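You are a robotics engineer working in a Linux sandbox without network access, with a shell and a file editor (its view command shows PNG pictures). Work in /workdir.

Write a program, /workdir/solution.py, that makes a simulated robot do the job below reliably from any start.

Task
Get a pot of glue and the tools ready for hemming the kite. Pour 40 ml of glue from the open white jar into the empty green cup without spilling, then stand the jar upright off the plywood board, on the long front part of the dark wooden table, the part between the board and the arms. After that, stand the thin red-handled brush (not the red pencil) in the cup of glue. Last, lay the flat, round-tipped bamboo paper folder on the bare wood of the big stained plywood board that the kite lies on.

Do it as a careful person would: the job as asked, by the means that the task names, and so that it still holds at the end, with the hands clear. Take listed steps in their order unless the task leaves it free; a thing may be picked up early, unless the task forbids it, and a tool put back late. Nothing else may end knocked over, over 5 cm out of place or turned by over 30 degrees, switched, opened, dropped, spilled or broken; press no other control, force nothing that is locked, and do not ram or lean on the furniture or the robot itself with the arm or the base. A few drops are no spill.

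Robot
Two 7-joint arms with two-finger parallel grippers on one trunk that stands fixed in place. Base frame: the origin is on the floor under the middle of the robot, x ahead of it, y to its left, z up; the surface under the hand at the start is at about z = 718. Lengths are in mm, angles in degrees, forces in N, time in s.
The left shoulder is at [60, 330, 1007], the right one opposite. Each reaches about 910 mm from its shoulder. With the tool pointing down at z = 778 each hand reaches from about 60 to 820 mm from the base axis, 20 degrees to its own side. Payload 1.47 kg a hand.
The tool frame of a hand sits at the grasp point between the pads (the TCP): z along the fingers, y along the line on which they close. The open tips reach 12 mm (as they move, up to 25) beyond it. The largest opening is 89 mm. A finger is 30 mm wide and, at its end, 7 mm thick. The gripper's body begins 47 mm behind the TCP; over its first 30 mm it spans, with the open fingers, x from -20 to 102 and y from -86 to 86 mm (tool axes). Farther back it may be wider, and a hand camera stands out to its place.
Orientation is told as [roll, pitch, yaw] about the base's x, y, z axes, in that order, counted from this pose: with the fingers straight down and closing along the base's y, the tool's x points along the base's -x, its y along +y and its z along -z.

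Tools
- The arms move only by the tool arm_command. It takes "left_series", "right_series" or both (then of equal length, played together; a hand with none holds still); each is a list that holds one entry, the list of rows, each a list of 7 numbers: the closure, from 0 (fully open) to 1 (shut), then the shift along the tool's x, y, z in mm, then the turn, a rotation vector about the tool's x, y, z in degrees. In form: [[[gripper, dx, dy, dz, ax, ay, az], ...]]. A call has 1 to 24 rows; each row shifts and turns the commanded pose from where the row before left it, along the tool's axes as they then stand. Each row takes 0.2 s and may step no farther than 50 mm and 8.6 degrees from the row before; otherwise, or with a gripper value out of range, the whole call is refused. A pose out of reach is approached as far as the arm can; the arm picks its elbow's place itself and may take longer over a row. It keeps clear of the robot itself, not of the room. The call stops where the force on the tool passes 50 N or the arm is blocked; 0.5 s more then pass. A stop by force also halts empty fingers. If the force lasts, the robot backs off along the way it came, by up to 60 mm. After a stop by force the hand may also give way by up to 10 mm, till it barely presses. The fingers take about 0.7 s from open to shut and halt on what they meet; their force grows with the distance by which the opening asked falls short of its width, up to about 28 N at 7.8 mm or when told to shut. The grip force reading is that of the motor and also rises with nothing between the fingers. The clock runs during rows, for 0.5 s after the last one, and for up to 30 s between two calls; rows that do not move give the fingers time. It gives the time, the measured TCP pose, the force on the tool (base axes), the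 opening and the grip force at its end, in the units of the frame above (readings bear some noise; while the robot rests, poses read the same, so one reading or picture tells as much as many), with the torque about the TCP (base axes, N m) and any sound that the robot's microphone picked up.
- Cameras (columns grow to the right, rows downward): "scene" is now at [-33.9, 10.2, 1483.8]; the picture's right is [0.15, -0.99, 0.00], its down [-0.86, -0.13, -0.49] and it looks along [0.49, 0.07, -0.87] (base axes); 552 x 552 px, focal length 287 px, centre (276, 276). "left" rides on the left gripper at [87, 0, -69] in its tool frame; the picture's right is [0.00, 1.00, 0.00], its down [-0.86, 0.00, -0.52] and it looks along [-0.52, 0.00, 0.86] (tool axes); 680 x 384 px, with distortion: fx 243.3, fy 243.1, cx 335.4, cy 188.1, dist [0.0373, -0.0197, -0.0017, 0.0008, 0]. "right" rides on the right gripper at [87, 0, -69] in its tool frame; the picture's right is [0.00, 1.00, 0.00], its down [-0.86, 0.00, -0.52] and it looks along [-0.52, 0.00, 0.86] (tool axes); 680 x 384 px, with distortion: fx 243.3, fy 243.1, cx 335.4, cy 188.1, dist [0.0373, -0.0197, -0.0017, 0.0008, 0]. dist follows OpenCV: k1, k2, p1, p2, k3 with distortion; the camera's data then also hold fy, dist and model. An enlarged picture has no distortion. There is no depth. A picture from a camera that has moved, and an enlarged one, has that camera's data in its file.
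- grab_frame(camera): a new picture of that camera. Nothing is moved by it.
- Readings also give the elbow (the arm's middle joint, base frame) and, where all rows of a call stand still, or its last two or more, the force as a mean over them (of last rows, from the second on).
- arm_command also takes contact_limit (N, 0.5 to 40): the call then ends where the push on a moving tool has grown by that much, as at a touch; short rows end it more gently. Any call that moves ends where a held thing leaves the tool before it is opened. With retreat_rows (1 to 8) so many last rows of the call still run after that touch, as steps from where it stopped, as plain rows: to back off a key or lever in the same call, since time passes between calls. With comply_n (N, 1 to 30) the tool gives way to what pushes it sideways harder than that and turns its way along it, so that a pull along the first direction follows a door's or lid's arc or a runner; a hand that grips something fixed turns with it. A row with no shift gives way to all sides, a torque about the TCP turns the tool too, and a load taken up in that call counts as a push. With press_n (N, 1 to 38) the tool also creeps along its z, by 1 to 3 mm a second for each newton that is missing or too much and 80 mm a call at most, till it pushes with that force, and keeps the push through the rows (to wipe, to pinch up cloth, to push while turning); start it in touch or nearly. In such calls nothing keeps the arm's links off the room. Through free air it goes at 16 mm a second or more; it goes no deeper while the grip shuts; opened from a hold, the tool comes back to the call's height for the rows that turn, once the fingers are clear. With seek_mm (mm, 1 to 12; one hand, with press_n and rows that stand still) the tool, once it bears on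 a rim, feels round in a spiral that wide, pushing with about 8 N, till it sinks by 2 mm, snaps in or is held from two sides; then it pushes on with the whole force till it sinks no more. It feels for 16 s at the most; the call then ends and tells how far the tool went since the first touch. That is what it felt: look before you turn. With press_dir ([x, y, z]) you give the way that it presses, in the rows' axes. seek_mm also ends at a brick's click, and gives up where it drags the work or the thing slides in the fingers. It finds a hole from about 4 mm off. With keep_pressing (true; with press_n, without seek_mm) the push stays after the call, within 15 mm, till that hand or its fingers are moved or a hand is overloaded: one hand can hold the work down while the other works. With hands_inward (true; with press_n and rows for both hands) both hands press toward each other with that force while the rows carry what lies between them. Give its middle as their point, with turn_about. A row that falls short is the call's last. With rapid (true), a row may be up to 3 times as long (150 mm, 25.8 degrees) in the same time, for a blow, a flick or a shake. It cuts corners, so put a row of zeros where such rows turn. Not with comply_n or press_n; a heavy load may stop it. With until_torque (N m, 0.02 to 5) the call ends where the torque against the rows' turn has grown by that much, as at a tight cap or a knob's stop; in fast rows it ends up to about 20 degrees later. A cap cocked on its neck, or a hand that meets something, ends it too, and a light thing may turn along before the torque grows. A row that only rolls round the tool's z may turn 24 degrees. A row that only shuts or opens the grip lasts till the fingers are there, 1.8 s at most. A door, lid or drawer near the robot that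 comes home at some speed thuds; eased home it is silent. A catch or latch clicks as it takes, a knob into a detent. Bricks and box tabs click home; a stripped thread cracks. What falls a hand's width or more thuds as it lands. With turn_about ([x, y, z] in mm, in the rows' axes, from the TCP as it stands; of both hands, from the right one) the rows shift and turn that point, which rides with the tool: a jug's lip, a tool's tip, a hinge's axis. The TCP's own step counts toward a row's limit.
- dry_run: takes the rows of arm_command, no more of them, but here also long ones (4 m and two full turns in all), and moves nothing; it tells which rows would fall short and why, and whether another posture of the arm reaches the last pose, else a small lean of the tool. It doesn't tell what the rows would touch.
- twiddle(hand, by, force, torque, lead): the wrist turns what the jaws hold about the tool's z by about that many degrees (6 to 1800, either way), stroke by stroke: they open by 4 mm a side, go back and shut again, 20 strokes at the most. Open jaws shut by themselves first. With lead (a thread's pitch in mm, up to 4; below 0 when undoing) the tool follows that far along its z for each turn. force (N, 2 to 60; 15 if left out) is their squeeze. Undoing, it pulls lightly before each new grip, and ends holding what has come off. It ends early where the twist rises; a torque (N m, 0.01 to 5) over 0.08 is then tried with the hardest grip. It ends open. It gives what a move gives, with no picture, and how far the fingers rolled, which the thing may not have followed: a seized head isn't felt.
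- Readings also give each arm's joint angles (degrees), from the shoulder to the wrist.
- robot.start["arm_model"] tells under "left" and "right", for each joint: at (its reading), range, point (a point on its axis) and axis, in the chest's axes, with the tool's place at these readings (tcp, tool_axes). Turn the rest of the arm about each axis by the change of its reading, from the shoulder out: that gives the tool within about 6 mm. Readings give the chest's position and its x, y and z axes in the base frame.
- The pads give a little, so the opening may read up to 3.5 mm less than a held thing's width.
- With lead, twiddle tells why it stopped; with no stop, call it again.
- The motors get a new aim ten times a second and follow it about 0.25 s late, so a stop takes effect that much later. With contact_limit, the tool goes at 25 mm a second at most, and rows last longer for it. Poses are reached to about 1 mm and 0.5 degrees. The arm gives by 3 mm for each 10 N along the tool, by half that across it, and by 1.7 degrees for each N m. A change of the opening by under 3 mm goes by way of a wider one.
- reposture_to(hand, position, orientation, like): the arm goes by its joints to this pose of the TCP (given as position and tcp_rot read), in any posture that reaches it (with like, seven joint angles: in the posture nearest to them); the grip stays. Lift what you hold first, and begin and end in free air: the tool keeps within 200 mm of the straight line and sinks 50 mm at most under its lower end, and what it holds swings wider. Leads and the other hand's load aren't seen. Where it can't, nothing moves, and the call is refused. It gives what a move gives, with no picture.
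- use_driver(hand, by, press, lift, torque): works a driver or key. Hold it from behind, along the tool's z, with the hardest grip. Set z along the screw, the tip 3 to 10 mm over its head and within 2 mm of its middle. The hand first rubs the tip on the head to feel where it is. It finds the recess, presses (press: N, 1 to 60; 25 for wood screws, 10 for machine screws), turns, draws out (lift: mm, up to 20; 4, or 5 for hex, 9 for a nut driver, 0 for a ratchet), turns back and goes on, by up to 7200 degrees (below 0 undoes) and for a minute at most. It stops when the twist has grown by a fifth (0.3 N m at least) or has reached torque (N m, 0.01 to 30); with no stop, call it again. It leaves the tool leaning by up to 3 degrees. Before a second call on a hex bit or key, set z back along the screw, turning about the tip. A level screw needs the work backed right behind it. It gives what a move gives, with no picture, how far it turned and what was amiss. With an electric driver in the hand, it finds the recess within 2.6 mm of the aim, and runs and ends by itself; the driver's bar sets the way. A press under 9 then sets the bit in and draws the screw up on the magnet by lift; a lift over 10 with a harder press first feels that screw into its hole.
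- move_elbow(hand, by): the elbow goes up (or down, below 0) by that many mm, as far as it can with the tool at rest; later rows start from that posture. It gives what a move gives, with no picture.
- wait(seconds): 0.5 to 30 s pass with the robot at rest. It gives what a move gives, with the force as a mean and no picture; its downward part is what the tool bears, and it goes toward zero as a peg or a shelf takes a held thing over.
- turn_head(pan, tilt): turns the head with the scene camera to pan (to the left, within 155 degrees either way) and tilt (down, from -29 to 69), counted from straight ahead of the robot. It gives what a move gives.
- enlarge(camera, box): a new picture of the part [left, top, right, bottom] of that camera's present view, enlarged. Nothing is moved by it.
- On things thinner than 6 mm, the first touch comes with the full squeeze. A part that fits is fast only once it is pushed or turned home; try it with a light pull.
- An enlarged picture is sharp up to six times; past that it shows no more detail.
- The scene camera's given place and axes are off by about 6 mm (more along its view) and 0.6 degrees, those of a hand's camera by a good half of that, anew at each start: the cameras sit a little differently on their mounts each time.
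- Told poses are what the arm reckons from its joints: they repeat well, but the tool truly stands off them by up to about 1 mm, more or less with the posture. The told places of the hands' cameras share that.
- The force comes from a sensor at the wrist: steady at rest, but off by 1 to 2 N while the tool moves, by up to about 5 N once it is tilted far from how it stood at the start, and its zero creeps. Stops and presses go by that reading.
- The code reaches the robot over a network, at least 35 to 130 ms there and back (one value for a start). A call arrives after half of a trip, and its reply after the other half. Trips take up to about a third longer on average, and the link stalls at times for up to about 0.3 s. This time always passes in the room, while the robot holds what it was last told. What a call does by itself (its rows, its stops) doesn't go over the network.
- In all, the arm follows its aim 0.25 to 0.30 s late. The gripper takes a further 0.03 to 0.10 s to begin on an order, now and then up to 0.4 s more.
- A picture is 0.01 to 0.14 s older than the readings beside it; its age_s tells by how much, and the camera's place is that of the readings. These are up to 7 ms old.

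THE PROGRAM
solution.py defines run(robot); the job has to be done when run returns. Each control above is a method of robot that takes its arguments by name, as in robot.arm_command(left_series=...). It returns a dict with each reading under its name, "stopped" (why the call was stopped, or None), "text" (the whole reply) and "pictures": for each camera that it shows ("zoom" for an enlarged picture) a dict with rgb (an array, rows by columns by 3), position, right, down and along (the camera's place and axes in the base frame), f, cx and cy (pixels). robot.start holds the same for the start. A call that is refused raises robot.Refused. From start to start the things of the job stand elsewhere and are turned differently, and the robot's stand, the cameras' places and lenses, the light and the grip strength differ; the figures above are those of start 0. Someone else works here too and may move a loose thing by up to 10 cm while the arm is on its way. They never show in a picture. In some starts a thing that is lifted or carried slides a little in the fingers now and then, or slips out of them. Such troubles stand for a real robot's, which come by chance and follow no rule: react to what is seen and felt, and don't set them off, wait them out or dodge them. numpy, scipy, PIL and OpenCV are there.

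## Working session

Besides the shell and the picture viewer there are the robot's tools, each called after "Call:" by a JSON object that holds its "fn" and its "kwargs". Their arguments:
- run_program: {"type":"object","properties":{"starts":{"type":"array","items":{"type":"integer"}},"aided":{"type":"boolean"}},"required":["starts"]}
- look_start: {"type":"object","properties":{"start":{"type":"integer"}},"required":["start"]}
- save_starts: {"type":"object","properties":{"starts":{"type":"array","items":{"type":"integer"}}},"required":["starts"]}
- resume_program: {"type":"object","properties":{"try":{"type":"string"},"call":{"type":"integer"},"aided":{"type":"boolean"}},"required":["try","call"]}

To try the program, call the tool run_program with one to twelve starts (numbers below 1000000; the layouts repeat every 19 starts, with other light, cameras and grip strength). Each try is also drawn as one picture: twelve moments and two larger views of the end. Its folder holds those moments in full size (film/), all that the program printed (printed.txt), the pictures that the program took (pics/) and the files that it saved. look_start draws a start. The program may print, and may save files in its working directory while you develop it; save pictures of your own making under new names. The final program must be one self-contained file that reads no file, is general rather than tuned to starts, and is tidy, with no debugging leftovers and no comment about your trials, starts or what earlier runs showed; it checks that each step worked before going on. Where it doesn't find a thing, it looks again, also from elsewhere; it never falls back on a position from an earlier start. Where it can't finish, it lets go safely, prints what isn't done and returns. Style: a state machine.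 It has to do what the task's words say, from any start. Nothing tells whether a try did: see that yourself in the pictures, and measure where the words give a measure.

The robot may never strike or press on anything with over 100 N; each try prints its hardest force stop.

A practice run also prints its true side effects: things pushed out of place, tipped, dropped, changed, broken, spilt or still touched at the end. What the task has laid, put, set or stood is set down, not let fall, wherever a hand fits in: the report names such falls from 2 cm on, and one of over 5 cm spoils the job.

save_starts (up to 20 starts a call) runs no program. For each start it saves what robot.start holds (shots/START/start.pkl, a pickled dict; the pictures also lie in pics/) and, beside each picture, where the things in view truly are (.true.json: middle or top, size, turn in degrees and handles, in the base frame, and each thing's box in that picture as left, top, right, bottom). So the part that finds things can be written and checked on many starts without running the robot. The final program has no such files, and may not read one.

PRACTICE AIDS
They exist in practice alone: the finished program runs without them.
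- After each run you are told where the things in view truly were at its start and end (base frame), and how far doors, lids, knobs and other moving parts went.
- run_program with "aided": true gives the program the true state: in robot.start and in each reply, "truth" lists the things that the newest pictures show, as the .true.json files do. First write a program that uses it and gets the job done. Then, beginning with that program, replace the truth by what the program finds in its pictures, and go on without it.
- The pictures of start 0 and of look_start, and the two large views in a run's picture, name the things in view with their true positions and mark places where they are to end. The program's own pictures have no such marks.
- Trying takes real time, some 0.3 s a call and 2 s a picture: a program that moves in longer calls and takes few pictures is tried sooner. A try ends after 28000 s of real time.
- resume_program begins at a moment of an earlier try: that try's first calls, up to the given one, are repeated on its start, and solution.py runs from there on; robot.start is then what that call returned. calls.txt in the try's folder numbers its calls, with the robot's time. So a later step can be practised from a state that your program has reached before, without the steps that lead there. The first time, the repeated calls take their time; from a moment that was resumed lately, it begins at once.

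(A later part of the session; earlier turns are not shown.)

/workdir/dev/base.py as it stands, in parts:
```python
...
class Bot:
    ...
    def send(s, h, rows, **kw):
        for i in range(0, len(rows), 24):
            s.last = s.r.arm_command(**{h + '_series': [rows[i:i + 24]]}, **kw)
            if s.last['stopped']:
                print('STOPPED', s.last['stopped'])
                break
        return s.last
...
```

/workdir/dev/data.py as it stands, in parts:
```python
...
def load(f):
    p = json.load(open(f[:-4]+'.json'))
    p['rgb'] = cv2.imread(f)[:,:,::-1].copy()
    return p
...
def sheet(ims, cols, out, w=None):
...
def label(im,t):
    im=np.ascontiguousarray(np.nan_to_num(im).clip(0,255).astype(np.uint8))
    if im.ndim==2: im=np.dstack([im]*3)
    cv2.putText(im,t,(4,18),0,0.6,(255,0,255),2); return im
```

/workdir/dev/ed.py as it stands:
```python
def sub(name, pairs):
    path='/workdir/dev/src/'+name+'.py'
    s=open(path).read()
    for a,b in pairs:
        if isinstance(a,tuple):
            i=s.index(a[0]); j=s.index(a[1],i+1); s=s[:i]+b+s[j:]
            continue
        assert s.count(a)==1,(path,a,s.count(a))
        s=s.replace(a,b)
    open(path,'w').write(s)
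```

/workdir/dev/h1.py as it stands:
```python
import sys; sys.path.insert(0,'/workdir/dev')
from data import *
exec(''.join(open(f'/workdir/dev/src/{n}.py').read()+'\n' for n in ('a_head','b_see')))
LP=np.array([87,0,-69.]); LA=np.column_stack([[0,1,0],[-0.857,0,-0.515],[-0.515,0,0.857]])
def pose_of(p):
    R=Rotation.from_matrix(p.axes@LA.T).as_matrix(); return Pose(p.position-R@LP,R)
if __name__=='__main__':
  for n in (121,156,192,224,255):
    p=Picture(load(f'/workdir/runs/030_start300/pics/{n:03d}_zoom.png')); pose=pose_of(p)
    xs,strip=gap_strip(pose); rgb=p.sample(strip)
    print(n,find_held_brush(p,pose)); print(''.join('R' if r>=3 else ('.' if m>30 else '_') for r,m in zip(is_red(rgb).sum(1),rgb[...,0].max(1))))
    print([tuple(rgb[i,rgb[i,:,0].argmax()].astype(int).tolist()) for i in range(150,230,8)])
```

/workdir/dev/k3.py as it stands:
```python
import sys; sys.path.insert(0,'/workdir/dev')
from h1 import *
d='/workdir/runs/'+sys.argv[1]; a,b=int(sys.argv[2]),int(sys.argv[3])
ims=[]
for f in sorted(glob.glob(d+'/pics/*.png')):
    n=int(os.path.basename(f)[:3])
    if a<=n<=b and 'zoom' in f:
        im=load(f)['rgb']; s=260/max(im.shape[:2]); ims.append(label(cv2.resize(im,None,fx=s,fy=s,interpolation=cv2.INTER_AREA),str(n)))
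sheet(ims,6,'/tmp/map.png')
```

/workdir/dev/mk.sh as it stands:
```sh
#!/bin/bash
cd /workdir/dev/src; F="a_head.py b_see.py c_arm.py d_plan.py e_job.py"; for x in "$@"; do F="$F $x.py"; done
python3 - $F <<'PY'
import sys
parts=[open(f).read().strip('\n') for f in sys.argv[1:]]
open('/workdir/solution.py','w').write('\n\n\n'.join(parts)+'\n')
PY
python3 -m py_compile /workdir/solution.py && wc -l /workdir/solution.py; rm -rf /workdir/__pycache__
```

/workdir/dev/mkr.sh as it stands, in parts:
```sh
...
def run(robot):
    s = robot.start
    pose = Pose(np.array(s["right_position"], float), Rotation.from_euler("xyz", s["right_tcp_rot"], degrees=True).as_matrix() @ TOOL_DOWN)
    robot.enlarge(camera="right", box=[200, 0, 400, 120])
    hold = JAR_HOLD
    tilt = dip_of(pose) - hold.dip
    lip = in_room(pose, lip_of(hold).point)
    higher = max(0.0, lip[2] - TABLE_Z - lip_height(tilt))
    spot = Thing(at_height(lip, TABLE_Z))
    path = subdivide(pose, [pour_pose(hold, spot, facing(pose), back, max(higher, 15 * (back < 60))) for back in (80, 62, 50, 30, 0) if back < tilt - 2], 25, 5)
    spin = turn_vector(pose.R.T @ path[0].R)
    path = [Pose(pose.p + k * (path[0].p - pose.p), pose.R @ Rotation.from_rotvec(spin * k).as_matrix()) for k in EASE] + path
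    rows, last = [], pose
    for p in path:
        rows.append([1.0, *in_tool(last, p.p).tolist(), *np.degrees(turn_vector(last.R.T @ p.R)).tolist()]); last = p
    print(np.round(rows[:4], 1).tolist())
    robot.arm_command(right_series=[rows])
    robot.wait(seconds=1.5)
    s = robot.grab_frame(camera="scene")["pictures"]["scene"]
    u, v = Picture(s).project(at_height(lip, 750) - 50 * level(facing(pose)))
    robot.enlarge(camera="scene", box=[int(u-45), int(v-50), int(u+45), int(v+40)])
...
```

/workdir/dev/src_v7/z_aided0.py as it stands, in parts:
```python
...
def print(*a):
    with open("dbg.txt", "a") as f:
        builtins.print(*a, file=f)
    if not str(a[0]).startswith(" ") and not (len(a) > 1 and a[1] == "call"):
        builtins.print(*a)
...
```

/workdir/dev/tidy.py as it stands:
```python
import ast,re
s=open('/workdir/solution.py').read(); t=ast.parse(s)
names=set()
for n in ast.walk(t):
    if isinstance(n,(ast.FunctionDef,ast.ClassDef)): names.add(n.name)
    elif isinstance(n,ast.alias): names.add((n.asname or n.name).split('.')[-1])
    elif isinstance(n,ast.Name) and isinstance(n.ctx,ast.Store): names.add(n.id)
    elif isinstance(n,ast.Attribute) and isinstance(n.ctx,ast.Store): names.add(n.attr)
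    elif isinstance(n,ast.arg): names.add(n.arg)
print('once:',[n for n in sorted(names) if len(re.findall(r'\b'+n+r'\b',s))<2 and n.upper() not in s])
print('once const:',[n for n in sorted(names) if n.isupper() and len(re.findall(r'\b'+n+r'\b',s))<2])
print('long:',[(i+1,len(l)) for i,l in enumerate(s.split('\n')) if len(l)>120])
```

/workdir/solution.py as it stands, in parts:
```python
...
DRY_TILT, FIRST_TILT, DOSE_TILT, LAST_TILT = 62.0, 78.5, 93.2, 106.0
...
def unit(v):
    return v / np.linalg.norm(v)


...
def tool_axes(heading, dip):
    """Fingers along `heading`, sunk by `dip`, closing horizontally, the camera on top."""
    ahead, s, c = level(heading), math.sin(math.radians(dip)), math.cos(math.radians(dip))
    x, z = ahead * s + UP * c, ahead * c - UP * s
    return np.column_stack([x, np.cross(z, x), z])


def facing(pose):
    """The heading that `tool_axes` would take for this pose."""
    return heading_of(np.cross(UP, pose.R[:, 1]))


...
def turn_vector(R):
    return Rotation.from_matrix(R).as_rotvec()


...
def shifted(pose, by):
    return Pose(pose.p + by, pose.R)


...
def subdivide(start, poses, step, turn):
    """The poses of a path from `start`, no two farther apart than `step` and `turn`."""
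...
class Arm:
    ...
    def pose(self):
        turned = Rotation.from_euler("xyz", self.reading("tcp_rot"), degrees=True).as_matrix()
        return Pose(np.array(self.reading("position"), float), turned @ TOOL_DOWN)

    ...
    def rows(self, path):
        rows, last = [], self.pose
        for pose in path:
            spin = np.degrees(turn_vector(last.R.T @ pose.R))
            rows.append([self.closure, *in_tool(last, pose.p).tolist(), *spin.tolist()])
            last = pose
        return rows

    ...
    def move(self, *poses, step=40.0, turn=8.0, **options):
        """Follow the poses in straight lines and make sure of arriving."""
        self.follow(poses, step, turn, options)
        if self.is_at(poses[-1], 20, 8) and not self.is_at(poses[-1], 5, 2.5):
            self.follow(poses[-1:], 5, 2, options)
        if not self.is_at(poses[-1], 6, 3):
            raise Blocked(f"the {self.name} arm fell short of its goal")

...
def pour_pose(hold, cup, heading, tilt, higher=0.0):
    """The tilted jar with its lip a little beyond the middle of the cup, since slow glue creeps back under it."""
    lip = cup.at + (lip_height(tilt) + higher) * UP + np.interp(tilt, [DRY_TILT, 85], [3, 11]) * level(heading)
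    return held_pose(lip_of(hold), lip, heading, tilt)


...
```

Call:
{"fn": "resume_program", "kwargs": {"try": "032_start400", "call": 72}}

```text
start 400: the program ran to its end; ended at 64 s after 5 calls; force stops 0; side effects: glue jar is still touched; picture: runs/038_start400/film.png
truly, at the start (base frame, mm): glue jar middle [721.0, -94.0, 766.0], turned -94.0 degrees; rinse cup middle [510.0, -57.0, 761.0], turned 20.0 degrees; bench front leaf top [375.0, -3.0, 718.0], turned -90.0 degrees; glue brush middle [627.0, -349.0, 723.0], turned 93.0 degrees; bamboo paper folder middle [341.0, -164.0, 721.0], turned -176.0 degrees; plywood work board top [910.0, -280.0, 720.0], turned -90.0 degrees; paper offcut middle [490.0, -387.0, 720.0], its own corners [[468.0, -348.0, 718.0], [478.0, -400.0, 722.0], [507.0, -430.0, 718.0], [499.0, -326.0, 718.0]], 100% lying open; paper offcut middle [522.0, -353.0, 719.0], its own corners [[500.0, -323.0, 718.0], [469.0, -346.0, 718.0], [558.0, -386.0, 718.0], [555.0, -353.0, 718.0]], 100% lying open; paper offcut middle [552.0, -320.0, 719.0], its own corners [[532.0, -307.0, 723.0], [535.0, -344.0, 719.0], [567.0, -355.0, 718.0], [568.0, -296.0, 718.0]], 100% lying open; paper offcut middle [485.0, -458.0, 720.0], its own corners [[449.0, -444.0, 718.0], [460.0, -470.0, 718.0], [494.0, -473.0, 721.0], [518.0, -445.0, 718.0]], 100% lying open
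truly, at the end (base frame, mm): glue jar middle [516.0, -76.0, 889.0], turned -42.0 degrees; rinse cup middle [510.0, -57.0, 761.0], turned 20.0 degrees; bench front leaf top [375.0, -3.0, 718.0], turned -90.0 degrees; glue brush middle [627.0, -349.0, 723.0], turned 93.0 degrees; bamboo paper folder middle [341.0, -164.0, 721.0], turned -176.0 degrees; plywood work board top [910.0, -280.0, 720.0], turned -90.0 degrees; paper offcut middle [552.0, -320.0, 719.0], its own corners [[532.0, -307.0, 723.0], [535.0, -344.0, 719.0], [567.0, -355.0, 718.0], [568.0, -296.0, 718.0]], 100% lying open; paper offcut middle [522.0, -353.0, 719.0], its own corners [[500.0, -323.0, 718.0], [469.0, -346.0, 718.0], [558.0, -386.0, 718.0], [555.0, -353.0, 718.0]], 100% lying open; paper offcut middle [490.0, -387.0, 720.0], its own corners [[468.0, -348.0, 718.0], [478.0, -400.0, 722.0], [507.0, -430.0, 718.0], [499.0, -326.0, 718.0]], 100% lying open; clothes peg middle [495.0, 540.0, 723.0], turned -70.0 degrees; thread spool middle [485.0, 470.0, 739.0], turned -90.0 degrees; paper offcut middle [485.0, -458.0, 720.0], its own corners [[449.0, -444.0, 718.0], [460.0, -470.0, 718.0], [494.0, -473.0, 721.0], [518.0, -445.0, 718.0]], 100% lying open; glue jar cap middle [903.0, -123.0, 727.0], turned -90.0 degrees; clothes peg middle [570.0, 550.0, 723.0], turned -20.0 degrees
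[[1.0, 0.1, -0.0, -0.3, -0.0, 0.2, -0.0], [1.0, 0.2, -0.0, -0.7, -0.0, 0.4, -0.0], [1.0, 0.3, -0.0, -1.0, -0.0, 0.6, -0.0], [1.0, 0.6, -0.0, -1.7, -0.0, 1.0, -0.0]]
```

```bash
cd /workdir; cp dev/final_v7.py solution.py; cat > dev/k5.py <<'EOF'
import sys; sys.path.insert(0,'/workdir/dev')
from data import *
ds=sorted(sum((glob.glob('/workdir/runs/'+a) for a in sys.argv[1:]),[]))
ims=[label(cv2.resize(load(sorted(glob.glob(d+'/pics/*zoom.png'))[-1])['rgb'],(400,400),interpolation=cv2.INTER_AREA),d[-12:]) for d in ds]
sheet(ims,min(4,len(ims)),'/tmp/map.png')
EOF
python3 dev/k5.py '03[78]_*'
```

```text
(no output)
```

View /tmp/map.png

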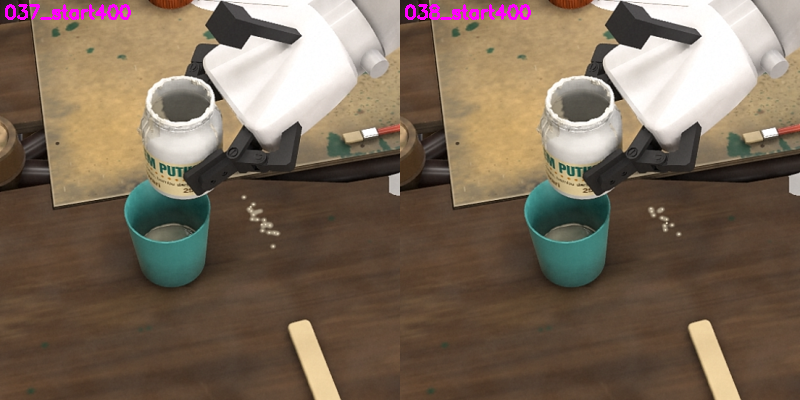

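```bash
cd /workdir; grep -n "wait" runs/032_start405/calls.txt runs/032_start409/calls.txt; dev/mkr.sh "[]"; sed -i 's/^    robot.enlarge(camera="right", box=\[200, 0, 400, 120\])/    robot.wait(seconds=6)/' solution.py; grep -n "seconds=6" solution.py
```

```text
runs/032_start405/calls.txt:72:72 59.2 s wait
runs/032_start405/calls.txt:75:75 64.6 s wait
runs/032_start409/calls.txt:72:72 58.2 s wait
runs/032_start409/calls.txt:75:75 63.6 s wait
1129:    robot.wait(seconds=6)
```

Call:
{"fn": "resume_program", "kwargs": {"try": "032_start405", "call": 72}}

```text
start 405: the program ran to its end; ended at 71 s after 5 calls; force stops 0; side effects: glue jar is still touched; picture: runs/039_start405/film.png
truly, at the start (base frame, mm): glue jar middle [817.0, -104.0, 766.0], turned -58.0 degrees; rinse cup middle [474.0, -81.0, 761.0], turned 92.0 degrees; bench front leaf top [375.0, -3.0, 718.0], turned -90.0 degrees; glue brush middle [678.0, -75.0, 723.0], turned -83.0 degrees; bamboo paper folder middle [322.0, -359.0, 721.0], turned -144.0 degrees; plywood work board top [910.0, -280.0, 720.0], turned -90.0 degrees; paper offcut middle [490.0, -387.0, 720.0], its own corners [[468.0, -348.0, 718.0], [478.0, -400.0, 722.0], [507.0, -430.0, 718.0], [499.0, -326.0, 718.0]], 100% lying open; paper offcut middle [522.0, -353.0, 719.0], its own corners [[500.0, -323.0, 718.0], [469.0, -346.0, 718.0], [558.0, -386.0, 718.0], [555.0, -353.0, 718.0]], 100% lying open; paper offcut middle [552.0, -320.0, 719.0], its own corners [[532.0, -307.0, 723.0], [535.0, -344.0, 719.0], [567.0, -355.0, 718.0], [568.0, -296.0, 718.0]], 100% lying open; paper offcut middle [485.0, -458.0, 720.0], its own corners [[449.0, -444.0, 718.0], [460.0, -470.0, 718.0], [494.0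, -473.0, 721.0], [518.0, -445.0, 718.0]], 100% lying open
truly, at the end (base frame, mm): glue jar middle [479.0, -100.0, 887.0], turned -2.0 degrees; rinse cup middle [474.0, -81.0, 761.0], turned 92.0 degrees; bench front leaf top [375.0, -3.0, 718.0], turned -90.0 degrees; glue brush middle [678.0, -75.0, 723.0], turned -83.0 degrees; bamboo paper folder middle [322.0, -359.0, 721.0], turned -144.0 degrees; plywood work board top [910.0, -280.0, 720.0], turned -90.0 degrees; paper offcut middle [552.0, -320.0, 719.0], its own corners [[532.0, -307.0, 723.0], [535.0, -344.0, 719.0], [567.0, -355.0, 718.0], [568.0, -296.0, 718.0]], 100% lying open; paper scrap middle [713.0, -167.0, 721.0], its own corners [[700.0, -163.0, 720.0], [715.0, -180.0, 720.0], [724.0, -174.0, 720.0], [712.0, -153.0, 720.0]], 100% lying open; paper offcut middle [522.0, -353.0, 719.0], its own corners [[500.0, -323.0, 718.0], [469.0, -346.0, 718.0], [558.0, -386.0, 718.0], [555.0, -353.0, 718.0]], 100% lying open; paper offcut middle [490.0, -387.0, 720.0], its own corners [[468.0, -348.0, 718.0], [478.0, -400.0, 722.0], [507.0, -430.0, 718.0], [499.0, -326.0, 718.0]], 100% lying open; paper offcut middle [547.0, -414.0, 720.0], its own corners [[542.0, -389.0, 718.0], [533.0, -430.0, 718.0], [558.0, -423.0, 720.0], [559.0, -403.0, 718.0]], 100% lying open; paper offcut middle [523.0, -435.0, 720.0], its own corners [[502.0, -427.0, 719.0], [507.0, -437.0, 719.0], [545.0, -450.0, 718.0], [531.0, -428.0, 718.0]], 100% lying open; paper offcut middle [485.0, -458.0, 720.0], its own corners [[449.0, -444.0, 718.0], [460.0, -470.0, 718.0], [494.0, -473.0, 721.0], [518.0, -445.0, 718.0]], 100% lying open; clothes peg middle [495.0, 540.0, 723.0], turned -70.0 degrees; thread spool middle [485.0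, 470.0, 739.0], turned -90.0 degrees; clothes peg middle [570.0, 550.0, 723.0], turned -20.0 degrees
[[1.0, 2.3, -0.0, -7.0, -0.1, 4.0, -0.0], [1.0, 2.7, -0.0, -6.8, -0.1, 4.0, -0.0], [1.0, 3.2, -0.0, -6.6, -0.1, 4.0, -0.0], [1.0, 3.2, -0.0, -3.2, -0.0, 5.0, 0.0]]
```

Call:
{"fn": "resume_program", "kwargs": {"try": "032_start409", "call": 72}}

```text
start 409: the program ran to its end; ended at 70 s after 5 calls; force stops 0; side effects: glue jar is still touched; picture: runs/040_start409/film.png
truly, at the start (base frame, mm): glue jar middle [614.0, 0.0, 766.0], turned -36.0 degrees; rinse cup middle [495.0, 20.0, 761.0], turned 168.0 degrees; bench front leaf top [375.0, 97.0, 718.0], turned -90.0 degrees; glue brush middle [668.0, -268.0, 723.0], turned -108.0 degrees; bamboo paper folder middle [347.0, -256.0, 721.0], turned -157.0 degrees; plywood work board top [910.0, -180.0, 720.0], turned -90.0 degrees; paper offcut middle [490.0, -287.0, 720.0], its own corners [[468.0, -248.0, 718.0], [478.0, -300.0, 722.0], [507.0, -330.0, 718.0], [499.0, -226.0, 718.0]], 100% lying open; paper offcut middle [522.0, -253.0, 719.0], its own corners [[500.0, -223.0, 718.0], [469.0, -246.0, 718.0], [558.0, -286.0, 718.0], [555.0, -253.0, 718.0]], 100% lying open; paper offcut middle [485.0, -358.0, 720.0], its own corners [[449.0, -344.0, 718.0], [460.0, -370.0, 718.0], [494.0, -373.0, 721.0], [518.0, -345.0, 718.0]], 100% lying open; paper offcut middle [552.0, -220.0, 719.0], its own corners [[532.0, -207.0, 723.0], [535.0, -244.0, 719.0], [567.0, -255.0, 718.0], [568.0, -196.0, 718.0]], 100% lying open
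truly, at the end (base frame, mm): glue jar middle [503.0, 4.0, 888.0], turned -34.0 degrees; rinse cup middle [495.0, 20.0, 761.0], turned 168.0 degrees; bench front leaf top [375.0, 97.0, 718.0], turned -90.0 degrees; glue brush middle [668.0, -268.0, 723.0], turned -108.0 degrees; bamboo paper folder middle [347.0, -256.0, 721.0], turned -157.0 degrees; plywood work board top [910.0, -180.0, 720.0], turned -90.0 degrees; paper scrap middle [713.0, -67.0, 721.0], its own corners [[700.0, -63.0, 720.0], [715.0, -80.0, 720.0], [724.0, -74.0, 720.0], [712.0, -53.0, 720.0]], 100% lying open; paper offcut middle [552.0, -220.0, 719.0], its own corners [[532.0, -207.0, 723.0], [535.0, -244.0, 719.0], [567.0, -255.0, 718.0], [568.0, -196.0, 718.0]], 100% lying open; paper offcut middle [522.0, -253.0, 719.0], its own corners [[500.0, -223.0, 718.0], [469.0, -246.0, 718.0], [558.0, -286.0, 718.0], [555.0, -253.0, 718.0]], 100% lying open; paper offcut middle [490.0, -287.0, 720.0], its own corners [[468.0, -248.0, 718.0], [478.0, -300.0, 722.0], [507.0, -330.0, 718.0], [499.0, -226.0, 718.0]], 100% lying open; paper offcut middle [547.0, -314.0, 720.0], its own corners [[542.0, -289.0, 718.0], [533.0, -330.0, 718.0], [558.0, -323.0, 720.0], [559.0, -303.0, 718.0]], 100% lying open; thread spool middle [485.0, 570.0, 739.0], turned -90.0 degrees; clothes peg middle [495.0, 640.0, 723.0], turned -70.0 degrees; paper offcut middle [523.0, -335.0, 720.0], its own corners [[502.0, -327.0, 719.0], [507.0, -337.0, 719.0], [545.0, -350.0, 718.0], [531.0, -328.0, 718.0]], 100% lying open; paper offcut middle [485.0, -358.0, 720.0], its own corners [[449.0, -344.0, 718.0], [460.0, -370.0, 718.0], [494.0, -373.0, 721.0], [518.0, -345.0, 718.0]], 100% lying open; clothes peg middle [570.0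, 650.0, 723.0], turned -20.0 degrees
[[1.0, 2.2, 0.0, -6.9, 0.0, 4.0, 0.0], [1.0, 2.7, 0.0, -6.7, 0.0, 4.0, 0.0], [1.0, 3.2, 0.0, -6.5, 0.0, 4.0, 0.0], [1.0, 3.2, -0.0, -3.2, 0.0, 5.0, -0.0]]
```

```bash
cd /workdir; cp dev/final_v7.py solution.py; python3 dev/k5.py '039_*' '040_*'
```

```text
(no output)
```

View /tmp/map.png

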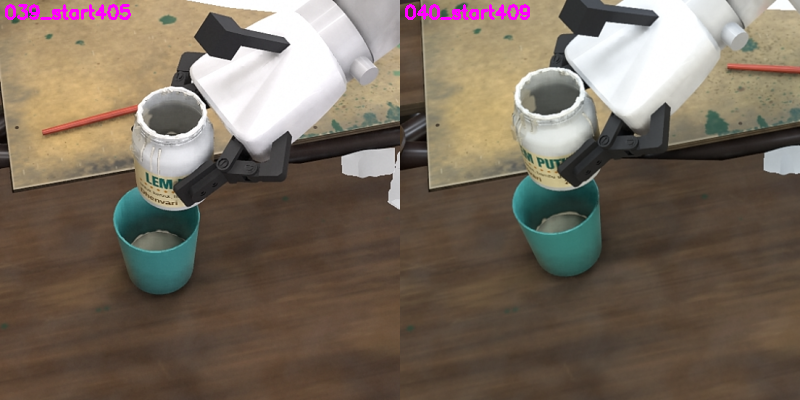

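```bash
cd /workdir; dev/mkr.sh "[]"; python3 - <<'EOF'
s=open('/workdir/solution.py').read()
s=s.replace("    spin = turn_vector(pose.R.T @ path[0].R)\n","    path = subdivide(pose, path[:3], 2.0, 1.0) + path[3:]\n    spin = turn_vector(pose.R.T @ path[0].R)\n").replace("    print(np.round(rows[:4], 1).tolist())\n","    print(len(rows))\n")
s=s.replace("    robot.arm_command(right_series=[rows])\n","    for i in range(0, len(rows), 24):\n        robot.arm_command(right_series=[rows[i:i+24]])\n")
open('/workdir/solution.py','w').write(s)
EOF
```

```text
(no output)
```

Call:
{"fn": "resume_program", "kwargs": {"try": "032_start400", "call": 72}}

```text
start 400: the program ran to its end; ended at 65 s after 5 calls; force stops 0; side effects: glue jar is still touched; picture: runs/041_start400/film.png
truly, at the start (base frame, mm): glue jar middle [721.0, -94.0, 766.0], turned -94.0 degrees; rinse cup middle [510.0, -57.0, 761.0], turned 20.0 degrees; bench front leaf top [375.0, -3.0, 718.0], turned -90.0 degrees; glue brush middle [627.0, -349.0, 723.0], turned 93.0 degrees; bamboo paper folder middle [341.0, -164.0, 721.0], turned -176.0 degrees; plywood work board top [910.0, -280.0, 720.0], turned -90.0 degrees; paper offcut middle [490.0, -387.0, 720.0], its own corners [[468.0, -348.0, 718.0], [478.0, -400.0, 722.0], [507.0, -430.0, 718.0], [499.0, -326.0, 718.0]], 100% lying open; paper offcut middle [522.0, -353.0, 719.0], its own corners [[500.0, -323.0, 718.0], [469.0, -346.0, 718.0], [558.0, -386.0, 718.0], [555.0, -353.0, 718.0]], 100% lying open; paper offcut middle [552.0, -320.0, 719.0], its own corners [[532.0, -307.0, 723.0], [535.0, -344.0, 719.0], [567.0, -355.0, 718.0], [568.0, -296.0, 718.0]], 100% lying open; paper offcut middle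 [485.0, -458.0, 720.0], its own corners [[449.0, -444.0, 718.0], [460.0, -470.0, 718.0], [494.0, -473.0, 721.0], [518.0, -445.0, 718.0]], 100% lying open
truly, at the end (base frame, mm): glue jar middle [516.0, -76.0, 889.0], turned -42.0 degrees; rinse cup middle [510.0, -57.0, 761.0], turned 20.0 degrees; bench front leaf top [375.0, -3.0, 718.0], turned -90.0 degrees; glue brush middle [627.0, -349.0, 723.0], turned 93.0 degrees; bamboo paper folder middle [341.0, -164.0, 721.0], turned -176.0 degrees; plywood work board top [910.0, -280.0, 720.0], turned -90.0 degrees; paper offcut middle [552.0, -320.0, 719.0], its own corners [[532.0, -307.0, 723.0], [535.0, -344.0, 719.0], [567.0, -355.0, 718.0], [568.0, -296.0, 718.0]], 100% lying open; paper offcut middle [522.0, -353.0, 719.0], its own corners [[500.0, -323.0, 718.0], [469.0, -346.0, 718.0], [558.0, -386.0, 718.0], [555.0, -353.0, 718.0]], 100% lying open; paper offcut middle [490.0, -387.0, 720.0], its own corners [[468.0, -348.0, 718.0], [478.0, -400.0, 722.0], [507.0, -430.0, 718.0], [499.0, -326.0, 718.0]], 100% lying open; clothes peg middle [495.0, 540.0, 723.0], turned -70.0 degrees; thread spool middle [485.0, 470.0, 739.0], turned -90.0 degrees; paper offcut middle [485.0, -458.0, 720.0], its own corners [[449.0, -444.0, 718.0], [460.0, -470.0, 718.0], [494.0, -473.0, 721.0], [518.0, -445.0, 718.0]], 100% lying open; glue jar cap middle [903.0, -123.0, 727.0], turned -90.0 degrees; clothes peg middle [570.0, 550.0, 723.0], turned -20.0 degrees
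22
```

```bash
cd /workdir; dev/mkr.sh "[]"; python3 - <<'EOF'
s=open('/workdir/solution.py').read()
s=s.replace("    spin = turn_vector(pose.R.T @ path[0].R)\n","    axis = pose.R @ unit(hold.point)\n    path = [shifted(pose, -d * axis) for d in (1, 3, 5, 5)] + path\n    spin = turn_vector(pose.R.T @ path[0].R)\n").replace("    print(np.round(rows[:4], 1).tolist())\n","    print(len(rows))\n")
open('/workdir/solution.py','w').write(s)
EOF
```

```text
(no output)
```

Call:
{"fn": "resume_program", "kwargs": {"try": "032_start400", "call": 72}}

```text
start 400: the program ran to its end; ended at 64 s after 5 calls; force stops 0; side effects: glue jar is still touched; picture: runs/042_start400/film.png
truly, at the start (base frame, mm): glue jar middle [721.0, -94.0, 766.0], turned -94.0 degrees; rinse cup middle [510.0, -57.0, 761.0], turned 20.0 degrees; bench front leaf top [375.0, -3.0, 718.0], turned -90.0 degrees; glue brush middle [627.0, -349.0, 723.0], turned 93.0 degrees; bamboo paper folder middle [341.0, -164.0, 721.0], turned -176.0 degrees; plywood work board top [910.0, -280.0, 720.0], turned -90.0 degrees; paper offcut middle [490.0, -387.0, 720.0], its own corners [[468.0, -348.0, 718.0], [478.0, -400.0, 722.0], [507.0, -430.0, 718.0], [499.0, -326.0, 718.0]], 100% lying open; paper offcut middle [522.0, -353.0, 719.0], its own corners [[500.0, -323.0, 718.0], [469.0, -346.0, 718.0], [558.0, -386.0, 718.0], [555.0, -353.0, 718.0]], 100% lying open; paper offcut middle [552.0, -320.0, 719.0], its own corners [[532.0, -307.0, 723.0], [535.0, -344.0, 719.0], [567.0, -355.0, 718.0], [568.0, -296.0, 718.0]], 100% lying open; paper offcut middle [485.0, -458.0, 720.0], its own corners [[449.0, -444.0, 718.0], [460.0, -470.0, 718.0], [494.0, -473.0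, 721.0], [518.0, -445.0, 718.0]], 100% lying open
truly, at the end (base frame, mm): glue jar middle [516.0, -76.0, 889.0], turned -42.0 degrees; rinse cup middle [510.0, -57.0, 761.0], turned 20.0 degrees; bench front leaf top [375.0, -3.0, 718.0], turned -90.0 degrees; glue brush middle [627.0, -349.0, 723.0], turned 93.0 degrees; bamboo paper folder middle [341.0, -164.0, 721.0], turned -176.0 degrees; plywood work board top [910.0, -280.0, 720.0], turned -90.0 degrees; paper offcut middle [552.0, -320.0, 719.0], its own corners [[532.0, -307.0, 723.0], [535.0, -344.0, 719.0], [567.0, -355.0, 718.0], [568.0, -296.0, 718.0]], 100% lying open; paper offcut middle [522.0, -353.0, 719.0], its own corners [[500.0, -323.0, 718.0], [469.0, -346.0, 718.0], [558.0, -386.0, 718.0], [555.0, -353.0, 718.0]], 100% lying open; paper offcut middle [490.0, -387.0, 720.0], its own corners [[468.0, -348.0, 718.0], [478.0, -400.0, 722.0], [507.0, -430.0, 718.0], [499.0, -326.0, 718.0]], 100% lying open; clothes peg middle [495.0, 540.0, 723.0], turned -70.0 degrees; thread spool middle [485.0, 470.0, 739.0], turned -90.0 degrees; paper offcut middle [485.0, -458.0, 720.0], its own corners [[449.0, -444.0, 718.0], [460.0, -470.0, 718.0], [494.0, -473.0, 721.0], [518.0, -445.0, 718.0]], 100% lying open; glue jar cap middle [903.0, -123.0, 727.0], turned -90.0 degrees; clothes peg middle [570.0, 550.0, 723.0], turned -20.0 degrees
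17
```

```bash
cd /workdir; cp dev/final_v7.py solution.py; python3 dev/k5.py '041_*' '042_*'
```

```text
(no output)
```

View /tmp/map.png

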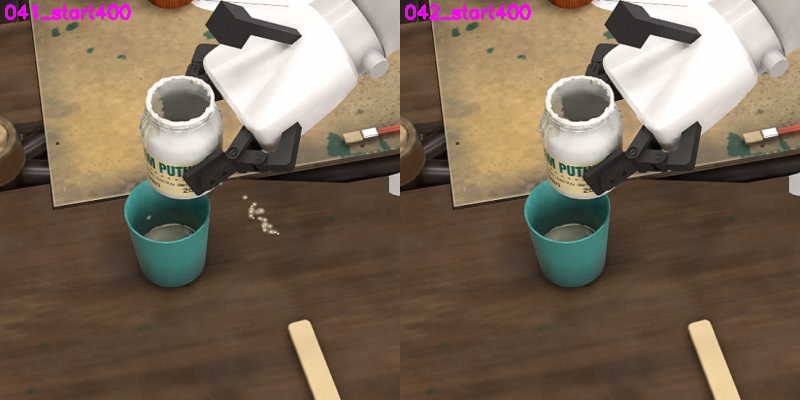

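```bash
cd /workdir; cp runs/042_start400/solution.py solution.py
```

```text
(no output)
```

Call:
{"fn": "resume_program", "kwargs": {"try": "032_start406", "call": 75}}

```text
start 406: the program ran to its end; ended at 65 s after 5 calls; force stops 0; side effects: glue jar is still touched; picture: runs/043_start406/film.png
truly, at the start (base frame, mm): glue jar middle [794.0, -37.0, 766.0], turned 76.0 degrees; rinse cup middle [366.0, -5.0, 761.0], turned 159.0 degrees; bench front leaf top [375.0, 47.0, 718.0], turned -90.0 degrees; glue brush middle [656.0, -344.0, 723.0], turned -40.0 degrees; bamboo paper folder middle [264.0, -219.0, 721.0], turned -37.0 degrees; plywood work board top [910.0, -230.0, 720.0], turned -90.0 degrees; paper offcut middle [490.0, -337.0, 720.0], its own corners [[468.0, -298.0, 718.0], [478.0, -350.0, 722.0], [507.0, -380.0, 718.0], [499.0, -276.0, 718.0]], 100% lying open; paper offcut middle [522.0, -303.0, 719.0], its own corners [[500.0, -273.0, 718.0], [469.0, -296.0, 718.0], [558.0, -336.0, 718.0], [555.0, -303.0, 718.0]], 100% lying open; paper offcut middle [485.0, -408.0, 720.0], its own corners [[449.0, -394.0, 718.0], [460.0, -420.0, 718.0], [494.0, -423.0, 721.0], [518.0, -395.0, 718.0]], 100% lying open; paper offcut middle [523.0, -385.0, 720.0], its own corners [[502.0, -377.0, 719.0], [507.0, -387.0, 719.0], [545.0, -400.0, 718.0], [531.0, -378.0, 718.0]], 100% lying open; paper offcut middle [547.0, -364.0, 720.0], its own corners [[542.0, -339.0, 718.0], [533.0, -380.0, 718.0], [558.0, -373.0, 720.0], [559.0, -353.0, 718.0]], 100% lying open; paper offcut middle [552.0, -270.0, 719.0], its own corners [[532.0, -257.0, 723.0], [535.0, -294.0, 719.0], [567.0, -305.0, 718.0], [568.0, -246.0, 718.0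]], 100% lying open; line spool middle [505.0, -478.0, 738.0], turned -70.0 degrees; small open bag middle [505.0, -478.0, 734.0]
truly, at the end (base frame, mm): glue jar middle [375.0, -18.0, 887.0], turned 140.0 degrees; rinse cup middle [366.0, -5.0, 761.0], turned 159.0 degrees; bench front leaf top [375.0, 47.0, 718.0], turned -90.0 degrees; glue brush middle [656.0, -344.0, 723.0], turned -40.0 degrees; bamboo paper folder middle [264.0, -219.0, 721.0], turned -37.0 degrees; plywood work board top [910.0, -230.0, 720.0], turned -90.0 degrees; paper offcut middle [552.0, -270.0, 719.0], its own corners [[532.0, -257.0, 723.0], [535.0, -294.0, 719.0], [567.0, -305.0, 718.0], [568.0, -246.0, 718.0]], 100% lying open; paper offcut middle [522.0, -303.0, 719.0], its own corners [[500.0, -273.0, 718.0], [469.0, -296.0, 718.0], [558.0, -336.0, 718.0], [555.0, -303.0, 718.0]], 100% lying open; paper offcut middle [490.0, -337.0, 720.0], its own corners [[468.0, -298.0, 718.0], [478.0, -350.0, 722.0], [507.0, -380.0, 718.0], [499.0, -276.0, 718.0]], 100% lying open; clothes peg middle [495.0, 590.0, 723.0], turned -70.0 degrees; thread spool middle [485.0, 520.0, 739.0], turned -90.0 degrees; paper scrap middle [713.0, -117.0, 721.0], its own corners [[700.0, -113.0, 720.0], [715.0, -130.0, 720.0], [724.0, -124.0, 720.0], [712.0, -103.0, 720.0]], 100% lying open; clothes peg middle [570.0, 600.0, 723.0], turned -20.0 degrees; paper offcut middle [547.0, -364.0, 720.0], its own corners [[542.0, -339.0, 718.0], [533.0, -380.0, 718.0], [558.0, -373.0, 720.0], [559.0, -353.0, 718.0]], 100% lying open; paper offcut middle [523.0, -385.0, 720.0], its own corners [[502.0, -377.0, 719.0], [507.0, -387.0, 719.0], [545.0, -400.0, 718.0], [531.0, -378.0, 718.0]], 100% lying open;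 paper offcut middle [485.0, -408.0, 720.0], its own corners [[449.0, -394.0, 718.0], [460.0, -420.0, 718.0], [494.0, -423.0, 721.0], [518.0, -395.0, 718.0]], 100% lying open
17
```

```bash
cd /workdir; cp runs/037_start400/solution.py solution.py
```

```text
(no output)
```

Call:
{"fn": "resume_program", "kwargs": {"try": "032_start406", "call": 75}}

```text
start 406: the program ran to its end; ended at 65 s after 5 calls; force stops 0; side effects: glue jar is still touched; picture: runs/044_start406/film.png
truly, at the start (base frame, mm): glue jar middle [794.0, -37.0, 766.0], turned 76.0 degrees; rinse cup middle [366.0, -5.0, 761.0], turned 159.0 degrees; bench front leaf top [375.0, 47.0, 718.0], turned -90.0 degrees; glue brush middle [656.0, -344.0, 723.0], turned -40.0 degrees; bamboo paper folder middle [264.0, -219.0, 721.0], turned -37.0 degrees; plywood work board top [910.0, -230.0, 720.0], turned -90.0 degrees; paper offcut middle [490.0, -337.0, 720.0], its own corners [[468.0, -298.0, 718.0], [478.0, -350.0, 722.0], [507.0, -380.0, 718.0], [499.0, -276.0, 718.0]], 100% lying open; paper offcut middle [522.0, -303.0, 719.0], its own corners [[500.0, -273.0, 718.0], [469.0, -296.0, 718.0], [558.0, -336.0, 718.0], [555.0, -303.0, 718.0]], 100% lying open; paper offcut middle [485.0, -408.0, 720.0], its own corners [[449.0, -394.0, 718.0], [460.0, -420.0, 718.0], [494.0, -423.0, 721.0], [518.0, -395.0, 718.0]], 100% lying open; paper offcut middle [523.0, -385.0, 720.0], its own corners [[502.0, -377.0, 719.0], [507.0, -387.0, 719.0], [545.0, -400.0, 718.0], [531.0, -378.0, 718.0]], 100% lying open; paper offcut middle [547.0, -364.0, 720.0], its own corners [[542.0, -339.0, 718.0], [533.0, -380.0, 718.0], [558.0, -373.0, 720.0], [559.0, -353.0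, 718.0]], 100% lying open; paper offcut middle [552.0, -270.0, 719.0], its own corners [[532.0, -257.0, 723.0], [535.0, -294.0, 719.0], [567.0, -305.0, 718.0], [568.0, -246.0, 718.0]], 100% lying open; line spool middle [505.0, -478.0, 738.0], turned -70.0 degrees; small open bag middle [505.0, -478.0, 734.0]
truly, at the end (base frame, mm): glue jar middle [376.0, -18.0, 887.0], turned 141.0 degrees; rinse cup middle [366.0, -5.0, 761.0], turned 159.0 degrees; bench front leaf top [375.0, 47.0, 718.0], turned -90.0 degrees; glue brush middle [656.0, -344.0, 723.0], turned -40.0 degrees; bamboo paper folder middle [264.0, -219.0, 721.0], turned -37.0 degrees; plywood work board top [910.0, -230.0, 720.0], turned -90.0 degrees; paper offcut middle [552.0, -270.0, 719.0], its own corners [[532.0, -257.0, 723.0], [535.0, -294.0, 719.0], [567.0, -305.0, 718.0], [568.0, -246.0, 718.0]], 100% lying open; paper offcut middle [522.0, -303.0, 719.0], its own corners [[500.0, -273.0, 718.0], [469.0, -296.0, 718.0], [558.0, -336.0, 718.0], [555.0, -303.0, 718.0]], 100% lying open; paper offcut middle [490.0, -337.0, 720.0], its own corners [[468.0, -298.0, 718.0], [478.0, -350.0, 722.0], [507.0, -380.0, 718.0], [499.0, -276.0, 718.0]], 100% lying open; clothes peg middle [495.0, 590.0, 723.0], turned -70.0 degrees; thread spool middle [485.0, 520.0, 739.0], turned -90.0 degrees; paper scrap middle [713.0, -117.0, 721.0], its own corners [[700.0, -113.0, 720.0], [715.0, -130.0, 720.0], [724.0, -124.0, 720.0], [712.0, -103.0, 720.0]], 100% lying open; clothes peg middle [570.0, 600.0, 723.0], turned -20.0 degrees; paper offcut middle [485.0, -408.0, 720.0], its own corners [[449.0, -394.0, 718.0], [460.0, -420.0, 718.0], [494.0, -423.0, 721.0], [518.0, -395.0, 718.0]], 100% lying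 open; pencil middle [630.0, 540.0, 722.0], turned -2.0 degrees
[[1.0, 2.2, -0.0, -6.9, -0.1, 4.0, -0.0], [1.0, 2.7, -0.0, -6.8, -0.1, 4.0, -0.0], [1.0, 3.2, -0.0, -6.6, -0.1, 4.0, -0.0], [1.0, 3.2, -0.0, -3.2, 0.0, 5.0, 0.0]]
```

```bash
cd /workdir; cp dev/final_v7.py solution.py; python3 dev/k5.py '043_*' '044_*'
```

```text
(no output)
```

View /tmp/map.png

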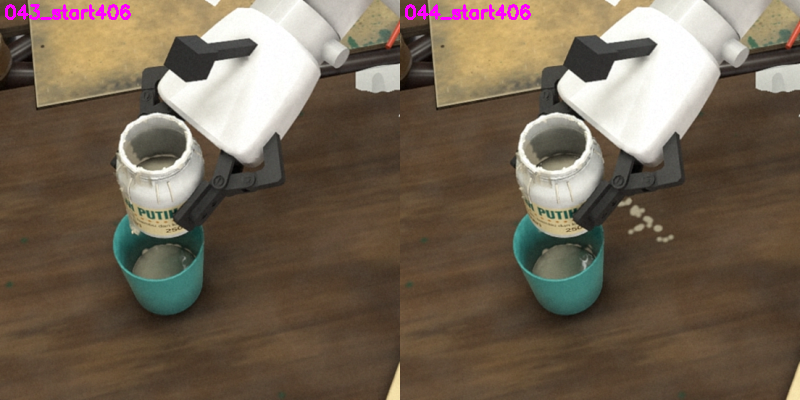

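```bash
cd /workdir; python3 - <<'EOF'
import sys; sys.path.insert(0,'dev')
from ed import sub
sub('e_job',[('''        """Bring the jar upright with its lip staying over the same spot, so that drips follow the rest."""
''','''        """Bring the jar upright with its lip staying over the same spot, so that drips follow the rest.

        Once the flow has stopped, the jar is first drawn back a little along its own axis.
        """
'''),
('''            self.arm.move(*[pour_pose(self.hold, spot, facing(pose), back, max(higher, 15 * (back < 60)))
                            for back in (80, 62, 50, 30, 0) if back < tilt - 2], step=25, turn=5)
''','''            axis = pose.R @ tool_axes(0, self.hold.dip)[2]
            drawn_back = [shifted(pose, -by * axis) for by in (1, 3, 5, 5) if tilt < DRY_TILT + 5]
            righting = [pour_pose(self.hold, spot, facing(pose), back, max(higher, 15 * (back < 60)))
                        for back in (80, 62, 50, 30, 0) if back < tilt - 2]
            self.arm.move(*drawn_back, *righting, step=25, turn=5)
''')])
EOF
dev/mk.sh; python3 dev/tidy.py; cp solution.py dev/final_v8.py; sed -n 88,135p runs/032_start402/calls.txt | tr '\n' ';'; python3 dev/k3.py 032_start402 100 150
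```

```text
1698 /workdir/solution.py
once: []
once const: []
long: []
88 84.2 s enlarge;89 84.3 s enlarge;90 84.6 s enlarge;91 84.7 s enlarge;92 84.9 s enlarge;93 86.6 s enlarge;94 90.8 s reposture_to;95 92.0 s arm_command;96 92.1 s enlarge;97 92.3 s dry_run;98 94.1 s arm_command;99 95.9 s arm_command;100 96.0 s enlarge;101 97.2 s arm_command;102 99.7 s arm_command;103 101.0 s arm_command;104 101.8 s arm_command;105 103.0 s arm_command;106 104.5 s arm_command;107 106.3 s arm_command;108 110.1 s reposture_to;109 111.1 s turn_head;110 111.2 s grab_frame;111 111.3 s enlarge;112 111.5 s enlarge;113 111.8 s enlarge;114 111.9 s enlarge;115 112.2 s enlarge;116 114.3 s enlarge;117 118.5 s reposture_to;118 119.7 s arm_command;119 119.8 s enlarge;120 120.1 s dry_run;121 121.9 s arm_command;122 123.7 s arm_command;123 123.8 s enlarge;124 125.1 s arm_command;125 128.3 s arm_command;126 129.1 s arm_command;127 130.3 s arm_command;128 131.6 s arm_command;129 132.6 s arm_command;130 132.6 s enlarge;131 132.9 s dry_run;132 138.3 s arm_command;133 143.9 s arm_command;134 144.0 s enlarge;135 144.1 s enlarge;
```

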